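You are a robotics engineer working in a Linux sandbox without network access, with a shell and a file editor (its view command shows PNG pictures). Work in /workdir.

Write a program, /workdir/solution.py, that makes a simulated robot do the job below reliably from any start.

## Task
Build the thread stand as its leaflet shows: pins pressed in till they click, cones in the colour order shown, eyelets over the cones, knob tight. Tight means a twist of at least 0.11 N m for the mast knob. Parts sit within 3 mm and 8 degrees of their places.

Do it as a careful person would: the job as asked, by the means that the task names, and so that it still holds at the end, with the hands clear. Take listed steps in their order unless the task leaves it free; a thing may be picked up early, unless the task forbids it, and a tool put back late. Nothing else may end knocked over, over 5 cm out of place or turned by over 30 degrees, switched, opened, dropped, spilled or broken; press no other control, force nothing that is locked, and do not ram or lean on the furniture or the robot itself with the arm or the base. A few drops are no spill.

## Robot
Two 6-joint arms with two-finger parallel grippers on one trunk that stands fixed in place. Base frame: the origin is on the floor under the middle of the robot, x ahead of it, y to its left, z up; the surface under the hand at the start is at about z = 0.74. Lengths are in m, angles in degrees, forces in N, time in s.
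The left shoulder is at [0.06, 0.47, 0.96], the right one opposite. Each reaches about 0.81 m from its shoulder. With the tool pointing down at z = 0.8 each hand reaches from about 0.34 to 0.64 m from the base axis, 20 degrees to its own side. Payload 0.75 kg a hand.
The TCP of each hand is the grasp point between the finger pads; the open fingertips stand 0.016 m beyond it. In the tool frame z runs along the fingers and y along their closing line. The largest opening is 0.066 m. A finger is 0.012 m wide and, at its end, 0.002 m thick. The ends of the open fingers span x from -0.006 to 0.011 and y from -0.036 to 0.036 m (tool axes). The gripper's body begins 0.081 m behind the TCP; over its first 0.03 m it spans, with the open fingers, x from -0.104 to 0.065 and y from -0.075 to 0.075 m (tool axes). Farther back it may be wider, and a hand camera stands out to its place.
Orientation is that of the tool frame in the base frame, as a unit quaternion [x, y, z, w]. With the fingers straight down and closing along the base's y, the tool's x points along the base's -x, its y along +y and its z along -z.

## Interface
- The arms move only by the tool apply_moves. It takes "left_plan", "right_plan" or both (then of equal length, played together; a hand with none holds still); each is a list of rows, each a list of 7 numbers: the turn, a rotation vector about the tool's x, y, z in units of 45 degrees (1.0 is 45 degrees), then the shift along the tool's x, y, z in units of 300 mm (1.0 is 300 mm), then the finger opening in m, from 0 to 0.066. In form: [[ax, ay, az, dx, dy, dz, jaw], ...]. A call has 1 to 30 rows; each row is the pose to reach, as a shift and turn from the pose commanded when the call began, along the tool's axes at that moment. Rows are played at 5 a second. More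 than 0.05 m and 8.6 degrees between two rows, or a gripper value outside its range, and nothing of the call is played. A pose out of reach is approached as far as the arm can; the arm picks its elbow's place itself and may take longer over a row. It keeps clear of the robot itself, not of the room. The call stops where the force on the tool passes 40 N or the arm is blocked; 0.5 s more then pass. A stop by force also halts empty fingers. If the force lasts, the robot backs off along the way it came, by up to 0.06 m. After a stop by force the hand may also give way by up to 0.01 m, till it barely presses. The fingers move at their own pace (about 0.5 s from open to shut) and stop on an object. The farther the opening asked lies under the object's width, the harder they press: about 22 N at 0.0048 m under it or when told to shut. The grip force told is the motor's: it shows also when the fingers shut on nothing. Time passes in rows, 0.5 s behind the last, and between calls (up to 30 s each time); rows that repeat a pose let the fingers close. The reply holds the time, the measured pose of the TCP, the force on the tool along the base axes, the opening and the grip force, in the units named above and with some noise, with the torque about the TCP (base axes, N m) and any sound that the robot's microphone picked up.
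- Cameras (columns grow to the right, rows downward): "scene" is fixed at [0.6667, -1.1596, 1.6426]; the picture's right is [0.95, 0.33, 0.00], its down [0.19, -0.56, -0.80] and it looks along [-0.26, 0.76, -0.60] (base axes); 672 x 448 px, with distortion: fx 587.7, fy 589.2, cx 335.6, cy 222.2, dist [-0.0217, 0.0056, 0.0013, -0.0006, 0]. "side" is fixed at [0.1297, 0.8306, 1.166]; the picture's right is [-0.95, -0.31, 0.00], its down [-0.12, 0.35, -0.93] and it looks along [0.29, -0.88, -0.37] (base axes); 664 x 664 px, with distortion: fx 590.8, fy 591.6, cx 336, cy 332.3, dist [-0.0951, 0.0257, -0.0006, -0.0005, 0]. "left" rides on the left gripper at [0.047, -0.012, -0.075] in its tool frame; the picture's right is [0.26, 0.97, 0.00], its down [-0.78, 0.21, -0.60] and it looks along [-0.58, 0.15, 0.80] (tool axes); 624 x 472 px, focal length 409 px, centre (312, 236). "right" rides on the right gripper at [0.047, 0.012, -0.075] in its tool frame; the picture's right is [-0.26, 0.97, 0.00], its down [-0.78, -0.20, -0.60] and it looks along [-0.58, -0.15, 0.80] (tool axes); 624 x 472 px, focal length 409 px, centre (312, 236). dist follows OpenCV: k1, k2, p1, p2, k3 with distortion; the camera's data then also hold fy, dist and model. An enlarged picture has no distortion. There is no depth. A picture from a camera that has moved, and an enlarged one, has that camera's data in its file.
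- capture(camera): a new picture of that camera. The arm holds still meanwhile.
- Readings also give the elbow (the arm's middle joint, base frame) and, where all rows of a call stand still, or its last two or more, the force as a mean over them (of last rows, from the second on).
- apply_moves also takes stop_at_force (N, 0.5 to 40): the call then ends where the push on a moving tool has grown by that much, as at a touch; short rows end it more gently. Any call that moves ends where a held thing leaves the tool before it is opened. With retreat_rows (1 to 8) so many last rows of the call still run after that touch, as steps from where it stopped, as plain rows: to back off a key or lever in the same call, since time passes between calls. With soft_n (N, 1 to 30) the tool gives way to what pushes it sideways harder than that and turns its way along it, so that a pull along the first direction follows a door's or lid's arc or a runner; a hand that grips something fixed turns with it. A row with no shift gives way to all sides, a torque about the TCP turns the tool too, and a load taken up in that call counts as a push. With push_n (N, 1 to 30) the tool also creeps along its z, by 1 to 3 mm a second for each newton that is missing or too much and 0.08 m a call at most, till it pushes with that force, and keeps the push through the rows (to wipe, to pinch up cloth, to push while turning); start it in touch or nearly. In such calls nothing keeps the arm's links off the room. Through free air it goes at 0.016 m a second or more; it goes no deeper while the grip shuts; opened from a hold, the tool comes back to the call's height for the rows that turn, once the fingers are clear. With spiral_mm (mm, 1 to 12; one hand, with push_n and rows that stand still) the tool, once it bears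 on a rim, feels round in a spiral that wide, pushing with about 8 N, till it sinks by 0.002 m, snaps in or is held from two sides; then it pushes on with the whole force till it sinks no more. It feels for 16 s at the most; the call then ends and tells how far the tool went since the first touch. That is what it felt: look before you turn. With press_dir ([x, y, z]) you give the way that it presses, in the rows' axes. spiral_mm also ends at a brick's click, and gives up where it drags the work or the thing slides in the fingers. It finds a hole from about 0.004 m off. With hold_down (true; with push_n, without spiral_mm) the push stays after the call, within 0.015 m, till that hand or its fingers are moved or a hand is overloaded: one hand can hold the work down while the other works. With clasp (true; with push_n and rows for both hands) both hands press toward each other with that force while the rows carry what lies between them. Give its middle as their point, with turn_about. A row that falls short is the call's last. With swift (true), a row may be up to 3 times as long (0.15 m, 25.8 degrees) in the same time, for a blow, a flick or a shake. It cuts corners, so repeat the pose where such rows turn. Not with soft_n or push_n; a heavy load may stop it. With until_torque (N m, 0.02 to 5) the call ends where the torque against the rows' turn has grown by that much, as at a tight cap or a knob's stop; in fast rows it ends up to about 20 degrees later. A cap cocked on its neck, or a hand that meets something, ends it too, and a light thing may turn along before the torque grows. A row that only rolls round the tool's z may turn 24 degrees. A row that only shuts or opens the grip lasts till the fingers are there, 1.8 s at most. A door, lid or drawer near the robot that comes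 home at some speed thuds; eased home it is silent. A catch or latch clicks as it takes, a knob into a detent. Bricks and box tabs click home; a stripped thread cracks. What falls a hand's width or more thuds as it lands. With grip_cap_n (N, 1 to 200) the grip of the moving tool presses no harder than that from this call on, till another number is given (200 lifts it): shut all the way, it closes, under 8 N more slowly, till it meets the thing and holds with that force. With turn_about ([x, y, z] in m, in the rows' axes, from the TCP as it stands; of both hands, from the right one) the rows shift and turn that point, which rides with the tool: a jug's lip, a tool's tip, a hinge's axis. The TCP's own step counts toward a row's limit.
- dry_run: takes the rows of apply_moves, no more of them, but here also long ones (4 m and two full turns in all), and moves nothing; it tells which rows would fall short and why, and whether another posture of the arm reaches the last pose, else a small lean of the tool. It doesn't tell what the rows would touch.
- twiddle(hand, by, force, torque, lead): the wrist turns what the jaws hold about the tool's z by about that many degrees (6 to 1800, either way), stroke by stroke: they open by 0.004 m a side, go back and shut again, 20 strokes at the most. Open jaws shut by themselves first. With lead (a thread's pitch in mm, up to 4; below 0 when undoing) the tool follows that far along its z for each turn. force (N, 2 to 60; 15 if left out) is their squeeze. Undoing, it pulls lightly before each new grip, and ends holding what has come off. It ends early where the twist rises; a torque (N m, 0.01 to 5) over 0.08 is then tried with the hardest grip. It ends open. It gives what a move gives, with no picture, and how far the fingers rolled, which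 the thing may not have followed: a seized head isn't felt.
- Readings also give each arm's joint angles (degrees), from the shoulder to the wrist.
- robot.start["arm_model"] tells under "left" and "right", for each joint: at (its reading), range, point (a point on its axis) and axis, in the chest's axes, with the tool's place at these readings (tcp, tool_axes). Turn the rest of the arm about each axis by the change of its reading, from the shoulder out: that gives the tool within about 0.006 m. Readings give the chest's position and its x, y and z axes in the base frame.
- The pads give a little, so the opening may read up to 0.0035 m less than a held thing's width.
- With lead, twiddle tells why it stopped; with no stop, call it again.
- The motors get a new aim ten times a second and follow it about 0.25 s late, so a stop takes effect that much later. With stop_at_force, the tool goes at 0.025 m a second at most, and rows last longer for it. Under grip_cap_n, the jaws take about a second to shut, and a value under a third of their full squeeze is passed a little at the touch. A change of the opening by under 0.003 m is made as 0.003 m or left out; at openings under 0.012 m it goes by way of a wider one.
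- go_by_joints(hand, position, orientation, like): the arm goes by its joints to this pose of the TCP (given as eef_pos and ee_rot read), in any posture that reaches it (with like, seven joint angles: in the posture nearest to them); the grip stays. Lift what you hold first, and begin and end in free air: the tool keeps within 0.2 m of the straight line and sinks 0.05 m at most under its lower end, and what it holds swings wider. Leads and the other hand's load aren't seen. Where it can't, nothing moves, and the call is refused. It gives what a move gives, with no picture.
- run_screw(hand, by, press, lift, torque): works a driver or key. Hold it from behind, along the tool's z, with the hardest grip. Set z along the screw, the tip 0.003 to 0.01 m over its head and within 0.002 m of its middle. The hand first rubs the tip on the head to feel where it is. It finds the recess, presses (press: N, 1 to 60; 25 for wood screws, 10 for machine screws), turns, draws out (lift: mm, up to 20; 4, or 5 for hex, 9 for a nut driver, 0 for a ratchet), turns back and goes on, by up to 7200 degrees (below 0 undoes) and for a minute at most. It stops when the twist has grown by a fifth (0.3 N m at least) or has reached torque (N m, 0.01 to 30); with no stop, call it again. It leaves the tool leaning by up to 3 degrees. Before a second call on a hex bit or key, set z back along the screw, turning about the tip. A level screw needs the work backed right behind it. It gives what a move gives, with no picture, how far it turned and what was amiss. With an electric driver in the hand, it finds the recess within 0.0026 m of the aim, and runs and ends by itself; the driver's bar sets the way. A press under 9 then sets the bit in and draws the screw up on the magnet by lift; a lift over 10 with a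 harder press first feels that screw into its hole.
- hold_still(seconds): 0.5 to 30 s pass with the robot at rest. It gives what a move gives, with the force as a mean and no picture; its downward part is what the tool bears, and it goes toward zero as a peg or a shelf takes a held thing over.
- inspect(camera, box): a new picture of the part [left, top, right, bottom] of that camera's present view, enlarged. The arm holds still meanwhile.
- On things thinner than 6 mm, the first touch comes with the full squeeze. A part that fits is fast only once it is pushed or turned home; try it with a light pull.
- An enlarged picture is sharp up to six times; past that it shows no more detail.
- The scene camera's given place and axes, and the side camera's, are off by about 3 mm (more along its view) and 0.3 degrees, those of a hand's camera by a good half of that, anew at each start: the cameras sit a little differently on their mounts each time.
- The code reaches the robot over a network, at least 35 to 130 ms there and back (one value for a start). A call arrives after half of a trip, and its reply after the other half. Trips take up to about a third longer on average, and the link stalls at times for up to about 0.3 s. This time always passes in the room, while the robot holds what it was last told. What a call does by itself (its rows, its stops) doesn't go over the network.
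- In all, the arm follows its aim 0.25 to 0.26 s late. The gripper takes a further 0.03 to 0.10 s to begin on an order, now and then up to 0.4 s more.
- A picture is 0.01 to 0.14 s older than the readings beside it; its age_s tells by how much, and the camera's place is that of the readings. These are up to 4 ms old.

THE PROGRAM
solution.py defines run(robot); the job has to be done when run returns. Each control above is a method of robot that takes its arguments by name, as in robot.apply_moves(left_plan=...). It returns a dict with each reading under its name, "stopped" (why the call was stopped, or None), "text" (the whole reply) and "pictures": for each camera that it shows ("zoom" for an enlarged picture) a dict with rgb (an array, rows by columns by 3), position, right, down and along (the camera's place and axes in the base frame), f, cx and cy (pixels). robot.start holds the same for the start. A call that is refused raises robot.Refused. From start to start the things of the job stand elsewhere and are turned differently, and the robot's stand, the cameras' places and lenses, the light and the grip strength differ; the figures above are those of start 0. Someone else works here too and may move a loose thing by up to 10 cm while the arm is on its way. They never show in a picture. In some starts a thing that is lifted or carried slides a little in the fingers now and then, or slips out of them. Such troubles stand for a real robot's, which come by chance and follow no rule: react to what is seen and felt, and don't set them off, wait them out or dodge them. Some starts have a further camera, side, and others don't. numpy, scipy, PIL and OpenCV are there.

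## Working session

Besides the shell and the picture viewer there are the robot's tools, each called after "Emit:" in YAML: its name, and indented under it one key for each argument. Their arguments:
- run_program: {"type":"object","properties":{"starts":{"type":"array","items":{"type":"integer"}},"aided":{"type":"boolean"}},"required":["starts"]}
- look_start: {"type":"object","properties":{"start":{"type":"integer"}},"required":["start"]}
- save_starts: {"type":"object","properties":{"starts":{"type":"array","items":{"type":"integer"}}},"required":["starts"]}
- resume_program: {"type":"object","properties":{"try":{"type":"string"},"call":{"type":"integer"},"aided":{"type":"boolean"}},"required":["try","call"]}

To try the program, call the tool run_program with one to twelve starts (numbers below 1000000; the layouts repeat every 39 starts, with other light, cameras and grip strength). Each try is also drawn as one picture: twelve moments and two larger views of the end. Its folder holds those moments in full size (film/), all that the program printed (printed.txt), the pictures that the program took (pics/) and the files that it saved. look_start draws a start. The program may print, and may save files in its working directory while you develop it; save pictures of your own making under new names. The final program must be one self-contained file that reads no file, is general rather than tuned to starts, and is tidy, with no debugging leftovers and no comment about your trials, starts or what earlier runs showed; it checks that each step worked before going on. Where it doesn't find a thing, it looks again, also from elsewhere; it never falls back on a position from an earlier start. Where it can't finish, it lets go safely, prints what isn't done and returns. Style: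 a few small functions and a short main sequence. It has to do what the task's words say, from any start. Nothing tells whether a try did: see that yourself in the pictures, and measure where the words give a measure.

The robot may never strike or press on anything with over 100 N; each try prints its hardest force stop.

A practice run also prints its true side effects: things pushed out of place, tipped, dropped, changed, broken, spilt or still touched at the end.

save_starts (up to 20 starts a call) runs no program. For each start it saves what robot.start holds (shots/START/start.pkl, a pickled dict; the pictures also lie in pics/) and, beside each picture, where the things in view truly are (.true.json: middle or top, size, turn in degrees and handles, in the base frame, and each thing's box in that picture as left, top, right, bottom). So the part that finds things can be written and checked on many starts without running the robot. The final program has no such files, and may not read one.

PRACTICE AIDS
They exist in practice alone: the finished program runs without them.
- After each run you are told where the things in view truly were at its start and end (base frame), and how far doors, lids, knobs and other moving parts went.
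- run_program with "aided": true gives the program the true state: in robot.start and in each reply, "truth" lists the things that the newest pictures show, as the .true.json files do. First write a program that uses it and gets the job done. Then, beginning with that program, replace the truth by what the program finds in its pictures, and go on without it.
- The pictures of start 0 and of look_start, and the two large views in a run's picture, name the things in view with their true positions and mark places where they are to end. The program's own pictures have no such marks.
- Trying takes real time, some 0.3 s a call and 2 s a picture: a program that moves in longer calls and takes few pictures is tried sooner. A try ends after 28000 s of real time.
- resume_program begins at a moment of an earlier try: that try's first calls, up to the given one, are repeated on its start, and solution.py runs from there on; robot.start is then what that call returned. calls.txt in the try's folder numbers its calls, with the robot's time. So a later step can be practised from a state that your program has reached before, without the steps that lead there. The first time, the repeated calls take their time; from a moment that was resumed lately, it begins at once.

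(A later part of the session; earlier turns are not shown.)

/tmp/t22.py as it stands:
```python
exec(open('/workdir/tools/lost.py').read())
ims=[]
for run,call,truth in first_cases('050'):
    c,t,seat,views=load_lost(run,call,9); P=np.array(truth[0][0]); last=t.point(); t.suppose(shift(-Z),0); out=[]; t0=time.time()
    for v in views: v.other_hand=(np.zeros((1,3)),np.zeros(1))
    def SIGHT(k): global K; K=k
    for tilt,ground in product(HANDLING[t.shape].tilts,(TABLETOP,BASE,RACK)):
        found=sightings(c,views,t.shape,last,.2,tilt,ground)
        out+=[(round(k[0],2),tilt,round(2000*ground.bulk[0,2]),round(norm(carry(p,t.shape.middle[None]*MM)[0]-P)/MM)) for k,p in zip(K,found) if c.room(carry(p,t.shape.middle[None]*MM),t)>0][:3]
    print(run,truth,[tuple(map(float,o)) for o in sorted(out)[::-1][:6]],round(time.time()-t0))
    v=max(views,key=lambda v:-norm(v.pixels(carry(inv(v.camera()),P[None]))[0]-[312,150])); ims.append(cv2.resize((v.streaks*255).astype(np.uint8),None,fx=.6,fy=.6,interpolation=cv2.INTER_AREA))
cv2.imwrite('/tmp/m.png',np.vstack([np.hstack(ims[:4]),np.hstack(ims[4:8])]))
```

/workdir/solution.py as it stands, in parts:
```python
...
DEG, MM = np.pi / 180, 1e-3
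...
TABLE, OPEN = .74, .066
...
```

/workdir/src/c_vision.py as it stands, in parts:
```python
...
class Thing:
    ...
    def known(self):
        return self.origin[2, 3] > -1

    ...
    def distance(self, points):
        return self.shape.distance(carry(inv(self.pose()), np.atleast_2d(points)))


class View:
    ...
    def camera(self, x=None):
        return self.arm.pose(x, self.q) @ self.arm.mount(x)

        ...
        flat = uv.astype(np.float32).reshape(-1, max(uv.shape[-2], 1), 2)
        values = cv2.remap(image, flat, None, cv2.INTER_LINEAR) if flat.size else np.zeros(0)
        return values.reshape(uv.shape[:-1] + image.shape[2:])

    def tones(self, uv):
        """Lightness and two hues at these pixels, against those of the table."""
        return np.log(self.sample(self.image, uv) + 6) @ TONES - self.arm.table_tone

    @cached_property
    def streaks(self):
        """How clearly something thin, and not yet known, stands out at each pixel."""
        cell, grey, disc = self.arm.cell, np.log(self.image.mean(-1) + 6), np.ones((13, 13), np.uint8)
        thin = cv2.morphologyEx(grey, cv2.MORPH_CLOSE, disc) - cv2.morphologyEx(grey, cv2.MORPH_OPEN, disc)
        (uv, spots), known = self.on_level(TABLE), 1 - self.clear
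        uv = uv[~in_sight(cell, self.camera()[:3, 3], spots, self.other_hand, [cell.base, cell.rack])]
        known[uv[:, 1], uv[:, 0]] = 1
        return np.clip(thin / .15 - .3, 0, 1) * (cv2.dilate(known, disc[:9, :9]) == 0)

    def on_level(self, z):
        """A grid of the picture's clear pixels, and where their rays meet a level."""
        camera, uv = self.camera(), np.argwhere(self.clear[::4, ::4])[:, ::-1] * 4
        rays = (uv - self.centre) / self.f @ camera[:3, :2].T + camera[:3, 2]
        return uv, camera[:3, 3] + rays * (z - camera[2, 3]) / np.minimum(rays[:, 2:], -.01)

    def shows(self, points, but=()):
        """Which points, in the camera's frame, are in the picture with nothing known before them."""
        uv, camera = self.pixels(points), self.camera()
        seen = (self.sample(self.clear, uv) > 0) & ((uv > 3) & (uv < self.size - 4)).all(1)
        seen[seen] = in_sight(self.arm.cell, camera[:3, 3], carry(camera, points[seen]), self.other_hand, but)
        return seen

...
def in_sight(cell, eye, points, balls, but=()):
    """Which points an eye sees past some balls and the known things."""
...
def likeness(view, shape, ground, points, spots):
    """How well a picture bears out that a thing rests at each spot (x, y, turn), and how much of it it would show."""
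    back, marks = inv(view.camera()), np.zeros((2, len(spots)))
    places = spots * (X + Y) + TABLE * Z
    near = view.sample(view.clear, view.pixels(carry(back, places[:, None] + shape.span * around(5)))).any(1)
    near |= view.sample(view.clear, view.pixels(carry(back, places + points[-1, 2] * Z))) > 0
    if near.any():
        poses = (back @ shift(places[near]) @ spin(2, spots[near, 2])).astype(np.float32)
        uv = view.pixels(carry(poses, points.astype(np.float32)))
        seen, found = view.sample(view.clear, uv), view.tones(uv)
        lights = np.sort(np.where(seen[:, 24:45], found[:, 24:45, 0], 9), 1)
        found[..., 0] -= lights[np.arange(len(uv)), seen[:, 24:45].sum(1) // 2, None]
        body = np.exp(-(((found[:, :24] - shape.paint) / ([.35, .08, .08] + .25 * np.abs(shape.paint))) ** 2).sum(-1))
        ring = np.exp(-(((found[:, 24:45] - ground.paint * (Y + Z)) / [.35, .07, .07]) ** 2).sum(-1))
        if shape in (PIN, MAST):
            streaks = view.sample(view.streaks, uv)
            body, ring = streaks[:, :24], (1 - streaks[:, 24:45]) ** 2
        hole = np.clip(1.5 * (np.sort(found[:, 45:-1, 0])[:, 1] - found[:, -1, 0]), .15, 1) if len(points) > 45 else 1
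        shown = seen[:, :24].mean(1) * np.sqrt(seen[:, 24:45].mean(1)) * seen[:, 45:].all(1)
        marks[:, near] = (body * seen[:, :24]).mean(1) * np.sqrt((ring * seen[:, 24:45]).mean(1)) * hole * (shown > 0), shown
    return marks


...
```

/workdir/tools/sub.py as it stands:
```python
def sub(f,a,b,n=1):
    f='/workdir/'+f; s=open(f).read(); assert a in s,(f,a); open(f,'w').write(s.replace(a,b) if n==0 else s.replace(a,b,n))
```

View /tmp/m.png

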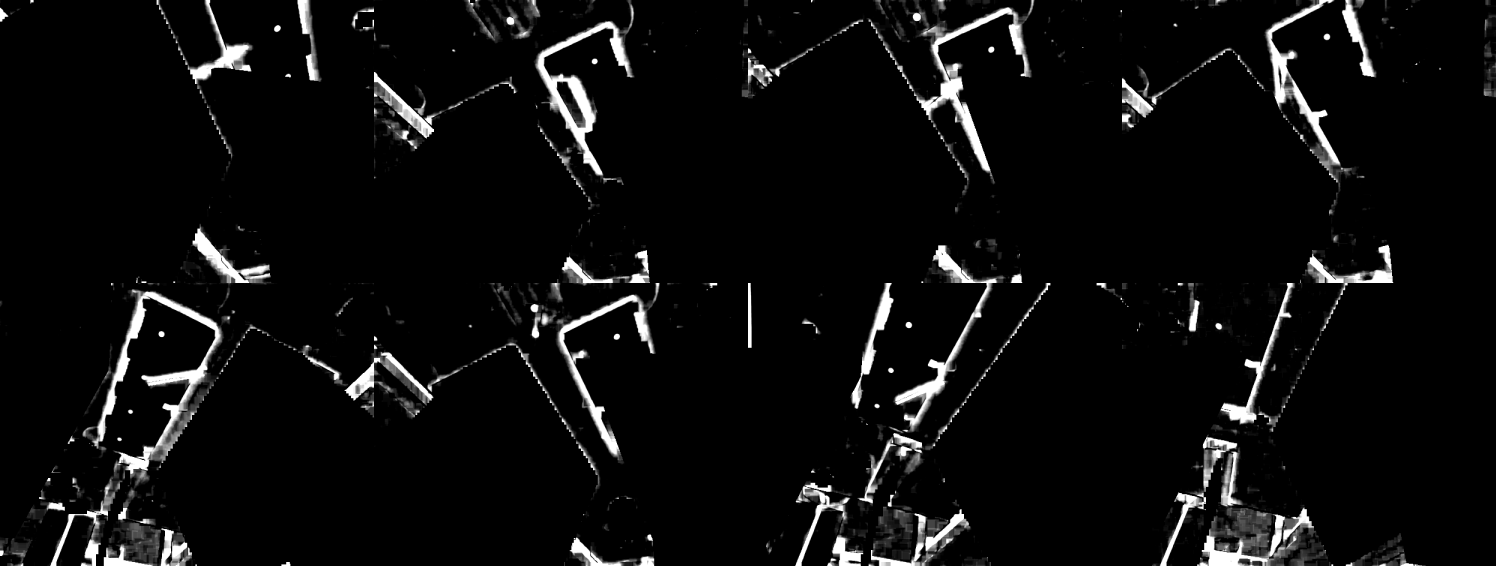

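```bash
cd /workdir && cat > /tmp/e13.py <<'EOF'
exec(open('/workdir/tools/sub.py').read())
V='src/c_vision.py'
s=open('/workdir/'+V).read(); i=s.index('    @cached_property'); j=s.index('    def on_level')
s=s[:i]+'''    @cached_property
    def streaks(self):
        """How clearly something thin stands out at each pixel; negative at known things and at the blocks' rims."""
        cell, grey, disc = self.arm.cell, np.log(self.image.mean(-1) + 6), np.ones((13, 13), np.uint8)
        thin = cv2.morphologyEx(grey, cv2.MORPH_CLOSE, disc) - cv2.morphologyEx(grey, cv2.MORPH_OPEN, disc)
        (uv, spots), known = self.on_level(TABLE), 1 - self.clear
        taken = ~in_sight(cell, self.camera()[:3, 3], spots, self.other_hand, [cell.base, cell.rack])
        for block, share in product([cell.base, cell.rack], (0, 1, 2)):
            level = block.shape.bulk[0, 2]
            spots = self.on_level(TABLE + share * level)[1] * (X + Y) + (TABLE + level) * Z
            taken |= (np.abs(block.distance(spots)) < 4 * MM) | (cell.rest.distance(spots) < .04)
        known[uv[taken, 1], uv[taken, 0]] = 1
        return np.where(cv2.dilate(known, disc[:7, :7]), np.float32(-1), np.clip(thin / .2 - .3, 0, 1))

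'''+s[j:]
open('/workdir/'+V,'w').write(s)
sub(V,'''            body, ring = streaks[:, :24], (1 - streaks[:, 24:45]) ** 2
''','''            seen, body, ring = seen * (streaks >= 0), streaks[:, :24], (1 - streaks[:, 24:45]) ** 2
''')
EOF
python /tmp/e13.py; sed -i 's/(v.streaks\*255)/(v.streaks*200+55).clip(0)/' /tmp/t22.py; python /tmp/t22.py
```

```text
050_start0 [([0.488, -0.094, 0.76], -40.0, 109)] [(0.71, 73.0, 22.0, 316.0), (0.7, 73.0, 34.0, 323.0), (0.7, 0.0, 0.0, 303.0), (0.69, 90.0, 0.0, 335.0), (0.69, 73.0, 0.0, 332.0), (0.66, 90.0, 22.0, 336.0)] 7
050_start12 [([0.538, -0.033, 0.766], -1.0, 90)] [(0.72, 90.0, 22.0, 8.0), (0.67, 73.0, 22.0, 16.0), (0.64, 73.0, 34.0, 41.0), (0.64, 73.0, 34.0, 27.0), (0.63, 90.0, 34.0, 13.0), (0.63, 90.0, 22.0, 278.0)] 6
050_start19 [([0.546, -0.047, 0.758], -32.0, 106)] [(0.68, 73.0, 0.0, 11.0), (0.65, 73.0, 0.0, 28.0), (0.6, 90.0, 22.0, 17.0), (0.58, 90.0, 22.0, 21.0), (0.58, 90.0, 0.0, 33.0), (0.58, 90.0, 0.0, 16.0)] 7
050_start27 [([0.595, -0.109, 0.744], 154.0, 90)] [(0.7, 90.0, 22.0, 359.0), (0.67, 90.0, 22.0, 352.0), (0.66, 90.0, 0.0, 4.0), (0.63, 73.0, 22.0, 355.0), (0.63, 73.0, 0.0, 22.0), (0.6, 90.0, 0.0, 25.0)] 7
050_start3 [([0.543, 0.053, 0.766], 127.0, 90)] [(0.75, 90.0, 34.0, 17.0), (0.75, 90.0, 22.0, 7.0), (0.74, 90.0, 0.0, 286.0), (0.74, 73.0, 22.0, 25.0), (0.67, 73.0, 22.0, 26.0), (0.65, 73.0, 0.0, 280.0)] 8
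050_start30 [([0.528, -0.189, 0.825], -88.0, 0)] [(0.55, 90.0, 0.0, 150.0), (0.54, 73.0, 0.0, 138.0), (0.5, 90.0, 0.0, 298.0), (0.5, 0.0, 0.0, 36.0), (0.48, 73.0, 0.0, 157.0), (0.47, 90.0, 22.0, 129.0)] 7
050_start37 [([0.554, 0.024, 0.766], -37.0, 90)] [(0.7, 90.0, 22.0, 11.0), (0.67, 90.0, 34.0, 19.0), (0.67, 73.0, 34.0, 38.0), (0.65, 73.0, 22.0, 23.0), (0.63, 90.0, 0.0, 225.0), (0.62, 90.0, 0.0, 102.0)] 8
050_start7 [([0.444, -0.079, 0.766], -84.0, 90)] [(0.81, 90.0, 22.0, 273.0), (0.8, 90.0, 34.0, 270.0), (0.8, 90.0, 0.0, 306.0), (0.77, 73.0, 0.0, 322.0), (0.74, 90.0, 0.0, 264.0), (0.73, 73.0, 0.0, 243.0)] 7
```

View /tmp/m.png

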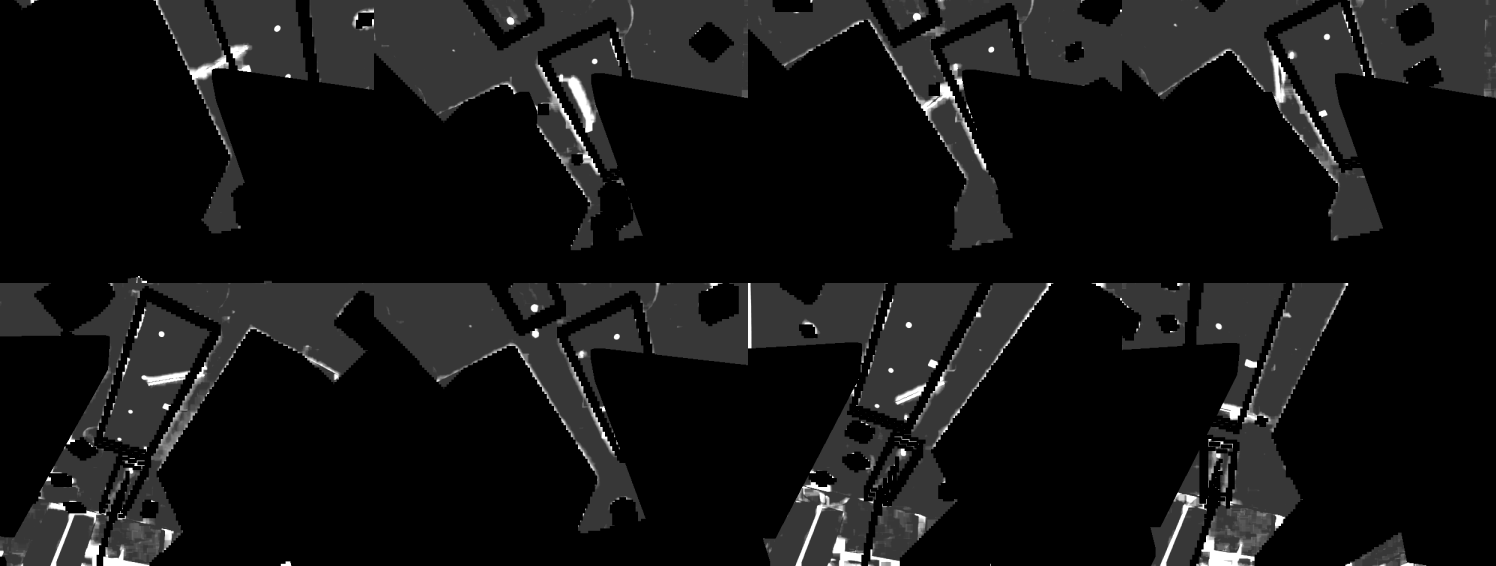

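```bash
cd /workdir; wc -l src/*.py; cat src/a_geometry.py src/b_shapes.py
```

```text
  164 src/a_geometry.py
  147 src/b_shapes.py
  312 src/c_vision.py
  167 src/d_arm.py
   61 src/dev.py
   99 src/e_plan.py
  156 src/f_cell.py
  163 src/g_grasp.py
  284 src/h_handle.py
  137 src/i_job.py
 1690 total
"""Builds the thread stand of the leaflet with two arms and their hand cameras."""
from collections import namedtuple
from contextlib import suppress
from copy import copy
from functools import cache, cached_property
from itertools import pairwise, permutations, product
from types import SimpleNamespace

import cv2
import numpy as np
from numpy.linalg import inv, norm
from scipy.sparse.csgraph import dijkstra
from scipy.spatial.distance import cdist
from scipy.spatial.transform import Rotation

DEG, MM = np.pi / 180, 1e-3
X, Y, Z = np.eye(3)
TABLE, OPEN = .74, .066


class Trouble(Exception):
    """A step did not work out."""


# ---------------------------------------------------------------- geometry

def shift(p):
    pose = np.tile(np.eye(4), np.shape(p)[:-1] + (1, 1))
    pose[..., :3, 3] = p
    return pose


def spin(axis, angle):
    i, j = (axis + 1) % 3, (axis + 2) % 3
    pose = np.tile(np.eye(4), np.shape(angle) + (1, 1))
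    pose[..., i, i] = pose[..., j, j] = np.cos(angle)
    pose[..., j, i], pose[..., i, j] = np.sin(angle), -np.sin(angle)
    return pose


def twist(v):
    pose = shift(v[:3])
    pose[:3, :3] = cv2.Rodrigues(np.array(v[3:], float))[0]
    return pose


def untwist(pose):
    return np.concatenate([pose[..., :3, 3], Rotation.from_matrix(pose[..., :3, :3]).as_rotvec()], -1)


def carry(pose, points):
    return points @ pose[..., :3, :3].swapaxes(-1, -2) + pose[..., None, :3, 3]


def unit(v):
    return v / np.maximum(norm(v, axis=-1, keepdims=True), 1e-12)


def heading(v):
    return np.arctan2(v[..., 1], v[..., 0])


def wrap(angle):
    return (angle + np.pi) % (2 * np.pi) - np.pi


def pointing(point, azimuth, tilt):
    """Tool pose at a point, with the fingers leaning from straight down toward an azimuth."""
    return shift(point) @ spin(2, azimuth) @ spin(1, np.pi - tilt)


def slopes(function, x, step=1e-5):
    here = function(x)
    return np.stack([(function(x + step * e) - here) / step for e in np.eye(len(x))], -1)


# -------------------------------------------------------------- kinematics

SHOULDERS = {'left': np.array([.06, .47, .96]), 'right': np.array([.06, -.47, .96])}
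UPPER, FORE, HAND = np.array([.05955, 0, .3]), .3, .19974
LINKS = [(2, 0 * Z), (1, 0 * Z), (1, UPPER), (2, FORE * Z), (1, 0 * Z), (2, 0 * Z)]
CRANK = np.arctan2(UPPER[0], UPPER[2])
LOWEST, HIGHEST = np.array([[-150, -98, 27, -165, 10, -165], [150, 69.5, 172, 165, 121, 165]]) * DEG
MASSES = [(1, .79, .75 * UPPER), (2, .32, .106 * Z), (3, .41, -.049 * Z), (4, .115, .047 * Z),
          (5, .74, np.array([-.019, 0, .105]))]


def chain(root, q):
    """Poses of the six joints and of the tool, from the pose of the shoulder."""
    poses = [root]
    for k, (axis, offset) in enumerate(LINKS):
        poses.append(poses[-1] @ shift(offset) @ spin(axis, q[..., k]))
    return poses[1:] + [poses[-1] @ shift(HAND * Z)]


def levers(poses, point):
    """How fast a point that rides with the tool moves with each joint."""
    return np.stack([np.cross(pose[..., :3, axis], point - pose[..., :3, 3])
                     for pose, (axis, _) in zip(poses, LINKS)], -1)


def weight_torques(q):
    poses, torques = chain(np.eye(4), q), np.zeros(np.shape(q))
    for link, mass, at in MASSES:
        centre = poses[link][..., :3, :3] @ at + poses[link][..., :3, 3]
        for k in range(1, link + 1):
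            axis, lever = poses[k][..., :3, LINKS[k][0]], centre - poses[k][..., :3, 3]
            torques[..., k] += 9.81 * mass * (axis[..., 1] * lever[..., 0] - axis[..., 0] * lever[..., 1])
    return torques


def solve(root, tool):
    """Joint angles for tool poses; the elbow comes out straight where they are out of reach."""
    tool = inv(root) @ tool
    wrist = tool[..., :3, 3] - HAND * tool[..., :3, 2]
    waist, upper = heading(wrist), norm(UPPER)
    bend = np.arccos(np.clip(((wrist ** 2).sum(-1) - upper ** 2 - FORE ** 2) / (2 * upper * FORE), -1, 1))
    lean = (np.arctan2(norm(wrist[..., :2], axis=-1), wrist[..., 2])
            - np.arctan2(FORE * np.sin(bend), upper + FORE * np.cos(bend)))
    rest = spin(1, -lean - bend) @ spin(2, -waist) @ tool
    return np.stack([waist, lean - CRANK, bend + CRANK, heading(rest[..., :, 2]),
                     np.arccos(np.clip(rest[..., 2, 2], -1, 1)), np.arctan2(rest[..., 2, 1], -rest[..., 2, 0])], -1)


def reachable(q):
    return ((q > LOWEST) & (q < HIGHEST)).all(-1)


# ------------------------------------------------------------------ belief

class Belief:
    """One Kalman filter over the arms' reading errors and the poses of all things."""

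    def __init__(self):
        self.x, self.cov = np.zeros(0), np.zeros((0, 0))

    def add(self, sigmas):
        slots = len(self.x) + np.arange(len(sigmas))
        self.x, self.cov = np.pad(self.x, (0, len(slots))), np.pad(self.cov, (0, len(slots)))
        self.fade(slots, sigmas)
        return slots

    def fade(self, slots, sigmas, keep=0.):
        """Forgets these values, or all but a share of them."""
        self.x[slots] *= keep
        self.cov[slots] *= keep
        self.cov[:, slots] *= keep
        self.cov[slots, slots] += (1 - keep ** 2) * np.square(sigmas)

    def predict(self, pose_of, slots):
        """A pose that depends on these values, its slopes and its covariance."""
        def varied(values):
            x = self.x.copy()
            x[slots] = values
            return untwist(inv(pose) @ pose_of(x))
        pose, jacobian = pose_of(self.x), np.zeros((6, len(self.x)))
        jacobian[:, slots] = slopes(varied, self.x[slots])
        return pose, jacobian, jacobian @ self.cov @ jacobian.T + np.diag(np.repeat([.1 * MM, .02 * DEG], 3) ** 2)

    def correct(self, jacobian, before, change, after):
        gain = self.cov @ jacobian.T @ inv(before)
        self.x += gain @ change
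        self.cov -= gain @ (before - after) @ gain.T
        self.cov = (self.cov + self.cov.T) / 2


# ------------------------------------------------------------------ shapes
# An edge point is a row of five vectors: its place, its direction, the normals of the two faces that
# meet there, and the way in which the colour changes on leaving the thing (zero where any way will do).

ANY, DARK = np.zeros(3), np.ones(3) / 3
COOL = np.array([1, -.5, -.5])


def edge_rows(*columns):
    return np.stack(np.broadcast_arrays(*columns), -2).reshape(-1, 5, 3)


def around(count, offset=0.):
    angle = (np.arange(count) + offset) * 2 * np.pi / count
    return np.stack([np.cos(angle), np.sin(angle), 0 * angle], -1)


def stroke(a, b, spacing, most=36):
    count = int(np.clip(norm(b - a, axis=-1).max() / spacing, 2, most))
    return a + np.multiply.outer((np.arange(count) + .5) / count, b - a)


def lathe(profile, tint, at=(0, 0, 0), foot=True):
    """Edges and bulk of a round body, from its (radius, height) pairs in mm, bottom up."""
    (r, z), at = np.array(profile).T * MM, np.array(at) * MM
    faces = np.r_[[[0, -1]], unit(np.c_[np.diff(z), -np.diff(r)]), [[0, 1]]]
    edges = []
    for k in range(not foot, len(r)):
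        out = around(int(np.clip(r[k] / (.4 * MM), 14, 56)))
        below, above = (out * a + Z * b for a, b in faces[k:k + 2])
        edges.append(edge_rows(at + out * r[k] + Z * z[k], np.cross(Z, out), below, above, tint))
    for k in range(len(r) - 1):
        a, b = (at + around(60) * r[i] + Z * z[i] for i in (k, k + 1))
        sides = (around(60, half) * faces[k + 1, 0] + Z * faces[k + 1, 1] for half in (-.5, .5))
        edges.append(edge_rows(stroke(a, b, 2.5 * MM), unit(b - a), *sides, tint))
    bulk = [[*(at + Z * (z[k] + z[k + 1]) / 2), 0, 0, (z[k + 1] - z[k]) / 2, max(r[k:k + 2])] for k in range(len(r) - 1)]
    return np.concatenate(edges), bulk, []


def block(low, high, tint, foot=True):
    """Edges and bulk of a box between two corners in mm."""
    middle, half = (np.add(high, low) * MM / 2, np.subtract(high, low) * MM / 2)
    edges = []
    for k, a, b in product(range(3), (-1, 1), (-1, 1)):
        along, first, second = np.roll(np.eye(3), -k, 0) * [[1], [a], [b]]
        if foot or (first + second)[2] >= 0:
            centre = middle + (first + second) * half
            edges.append(edge_rows(stroke(centre - along * half, centre + along * half, 1.5 * MM, 140), along, first, second, tint))
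    return np.concatenate(edges), [[*middle, *half, 0]], []


def hole(at, size, square=False, tint=DARK):
    """The rim of a hole in a top face; its half width and place are in mm."""
    out = around(4 if square else 16)
    along = np.cross(Z, out)
    rim = stroke(out - along, out + along, .3) if square else out
    probes = (at + np.r_[around(6) * (size + 3.5), [0 * Z]]) * MM if tint is DARK else []
    return edge_rows((at + rim * size) * MM, along, Z + out * 1e-3, 0 * Z, tint), [], probes


class Shape:
    """A part's edges, its bulk as rounded boxes, its dark holes and its colour against the table's."""

    def __init__(self, *pieces, paint=(0, 0, 0)):
        self.edges, self.bulk, self.holes = (np.array([row for piece in pieces for row in piece[k]]) for k in range(3))
        self.span, self.paint = norm(self.edges[:, 0], axis=1).max(), np.array(paint)
        self.middle = (self.edges[:, 0].min(0) + self.edges[:, 0].max(0)) / 2 / MM
        self.girth, self.round = norm(self.edges[:, 0, :2], axis=1).max(), all(row[6] for row in self.bulk)

    def resting(self, tilt):
        """Its pose on a level when it has tipped over by so many degrees."""
        points = carry(spin(1, tilt * DEG), self.edges[:, 0])
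        return shift(-np.r_[points[:, :2].mean(0), points[:, 2].min()] * bool(tilt)) @ spin(1, tilt * DEG)

    def outline(self, eye):
        """Places, directions, outward directions and tints of the edge points that face an eye."""
        place, along, first, second, tint = self.edges.transpose(1, 0, 2)
        facing = [((eye - place) * face).sum(1) > 0 for face in (first, second)]
        crease = facing[0] & facing[1] & ((first * second).sum(1) < .5)
        keep = (facing[0] != facing[1]) | crease
        outward = np.where(second.any(1)[:, None], first + second, first * [1, 1, 0])
        return place[keep], along[keep], unit(outward[keep]), (tint * ~crease[:, None])[keep]

    def distance(self, points):
        gap = np.abs(points[..., None, :] - self.bulk[:, :3]) - self.bulk[:, 3:6]
        side = norm(np.maximum(gap[..., :2], 0), axis=-1) + np.minimum(gap[..., :2].max(-1), 0) - self.bulk[:, 6]
        return (np.hypot(np.maximum(side, 0), np.maximum(gap[..., 2], 0))
                + np.minimum(np.maximum(side, gap[..., 2]), 0)).min(-1)

    def hides(self, eye, points):
        """Whether the bulk lies between an eye and each point."""
        half = self.bulk[:, 3:6] + .9 * self.bulk[:, 6:] * (X + Y) - .5 * MM
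        rays = (eye - points)[:, None] + 1e-9
        middle, reach = (self.bulk[:, :3] - points[:, None]) / rays, np.abs(half / rays)
        return (np.maximum((middle - reach).max(-1), .01) < np.minimum((middle + reach).min(-1), 1)).any(-1)


def cone(paint):
    return Shape(lathe([(24.8, 4), (27.8, 16), (21.5, 96), (13, 104)], ANY, foot=False),
                 lathe([(11.5, 104), (11.3, 110)], ANY, foot=False), hole((0, 0, 110), 8.8), paint=paint)


ROW = (129, 43, -43, -129)
HOLES = [np.array([0, y, 22]) for y in ROW]
SOCKET, PEG = np.array([60, 0, 22]), np.array([60, -129, 22])
BASE = Shape(block((-42, -170, 0), (78, 170, 22), COOL, foot=False), hole(SOCKET, 6.1, square=True),
             *(hole(at, 4.1) for at in HOLES), lathe([(2.5, 0), (2.5, 18)], ANY, PEG, foot=False), paint=(.04, -.12, -.06))
RACK = Shape(block((-35, -122, 0), (35, 122, 33.5), -COOL, foot=False), paint=(-.2, .27, .27))
PIN = Shape(lathe([(2.5, 0), (4, 1.5), (4, 101.5), (2.5, 103)], ANY))
PAD = Shape(lathe([(28.8, 0), (28.85, 7.2), (28, 8)], DARK), hole((0, 0, 8), 5.5, tint=ANY), paint=(-.95, -.03, -.12))
HOLDER = Shape(lathe([(20.85, 0), (21.35, 5.5), (17.7, 33), (15.1, 36.9)], COOL), hole((0, 0, 36.9), 4.5), paint=(-.24, -.69, -.27))
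BOBBIN = Shape(lathe([(10.5, 0), (10.5, 9)], ANY), hole((0, 0, 9), 3.1), paint=(-.18, -.02, -.08))
MAST = Shape(block((-5.8, -5.8, 0), (5.8, 5.8, 199), ANY), block((-4, -4, 199), (4, 4, 211), ANY, foot=False),
             lathe([(3, 211), (3, 222.8), (1.8, 224)], ANY, foot=False))
CONES = {'pink': cone((.08, .38, -.2)), 'red': cone((-.56, 1.23, -.16)), 'purple': cone((-.32, .33, -.69)),
         'cream': cone((.22, .02, .05))}
BAR = Shape(block((-9, -140, 0), (9, 140, 12), -DARK, foot=False), hole((0, 0, 12), 4.3, square=True),
            *(block((-53, y - 4, 0), (-9, y + 4, 4.4), -DARK, foot=False) for y in ROW),
            *(lathe([(6.7, 0), (6.7, 4.8)], -COOL, (-60, y, 0)) for y in ROW), paint=(.26, -.02, -.065))
KNOB = Shape(lathe([(12.1, 3.2), (12.1, 13.6)], DARK), hole((0, 0, 13.8), 3.2, tint=ANY), paint=(-.85, -.04, -.1))
LEAFLET = Shape((block((0, -210, 0), (.1, 210, 297), ANY)[0], block((0, -210, 0), (90, 210, 297), ANY)[1], []))
TABLETOP = Shape(block((0, 0, -1), (1, 1, 1), ANY))
PLATFORM = Shape(block((-400, -900, 0), (158, 900, 842), ANY))
UNSEEN = Shape(block((450, -700, 0), (850, 700, 250), ANY), block((200, -700, 0), (850, 700, 120), ANY))
SURROUNDINGS = Shape(block((370, -900, 0), (600, 900, 255), ANY), block((-250, 580, 0), (400, 900, 130), ANY),
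                     block((80, 580, 0), (400, 900, 280), ANY))

# A finger's corners from the tip to the root, and its carriage; y counts from half the opening.
FINGER = np.array([[-1.3, .6, 16], [8.6, .6, 16], [8.6, 2.1, 16], [-1.3, 2.1, 16],
                   [-21.4, 5.7, -41.4], [19.3, 5.7, -41.4], [19.3, 30.2, -41.4], [-21.4, 30.2, -41.4]]) * MM
FINGERTIP, FINGER_PAD = np.array([[5.5, 0, 15], [3, 0, 5]]) * MM
CARRIAGE = np.array(list(product((-24, 22), (4, 50), (-48, -70)))) * MM


def open_fingers():
    """The edges of the open fingers as their own camera sees them."""
    pieces = []
    for side, (first, second, share) in product((-1, 1), [(0, 1, 1), (0, 4, .6), (2, 6, .4)]):
        corners = (FINGER + Y * OPEN / 2) * [1, side, 1]
        a, b = corners[first], corners[first] + share * (corners[second] - corners[first])
        eye = unit([.047, 0, -.075] - a)
        out = np.cross(eye, unit(b - a))
        out *= np.sign(out @ (a - corners.mean(0)))
        pieces.append((edge_rows(stroke(a, b, MM), unit(b - a), .1 * out + eye, .1 * out - eye, DARK), [], []))
    return Shape(*pieces)
```

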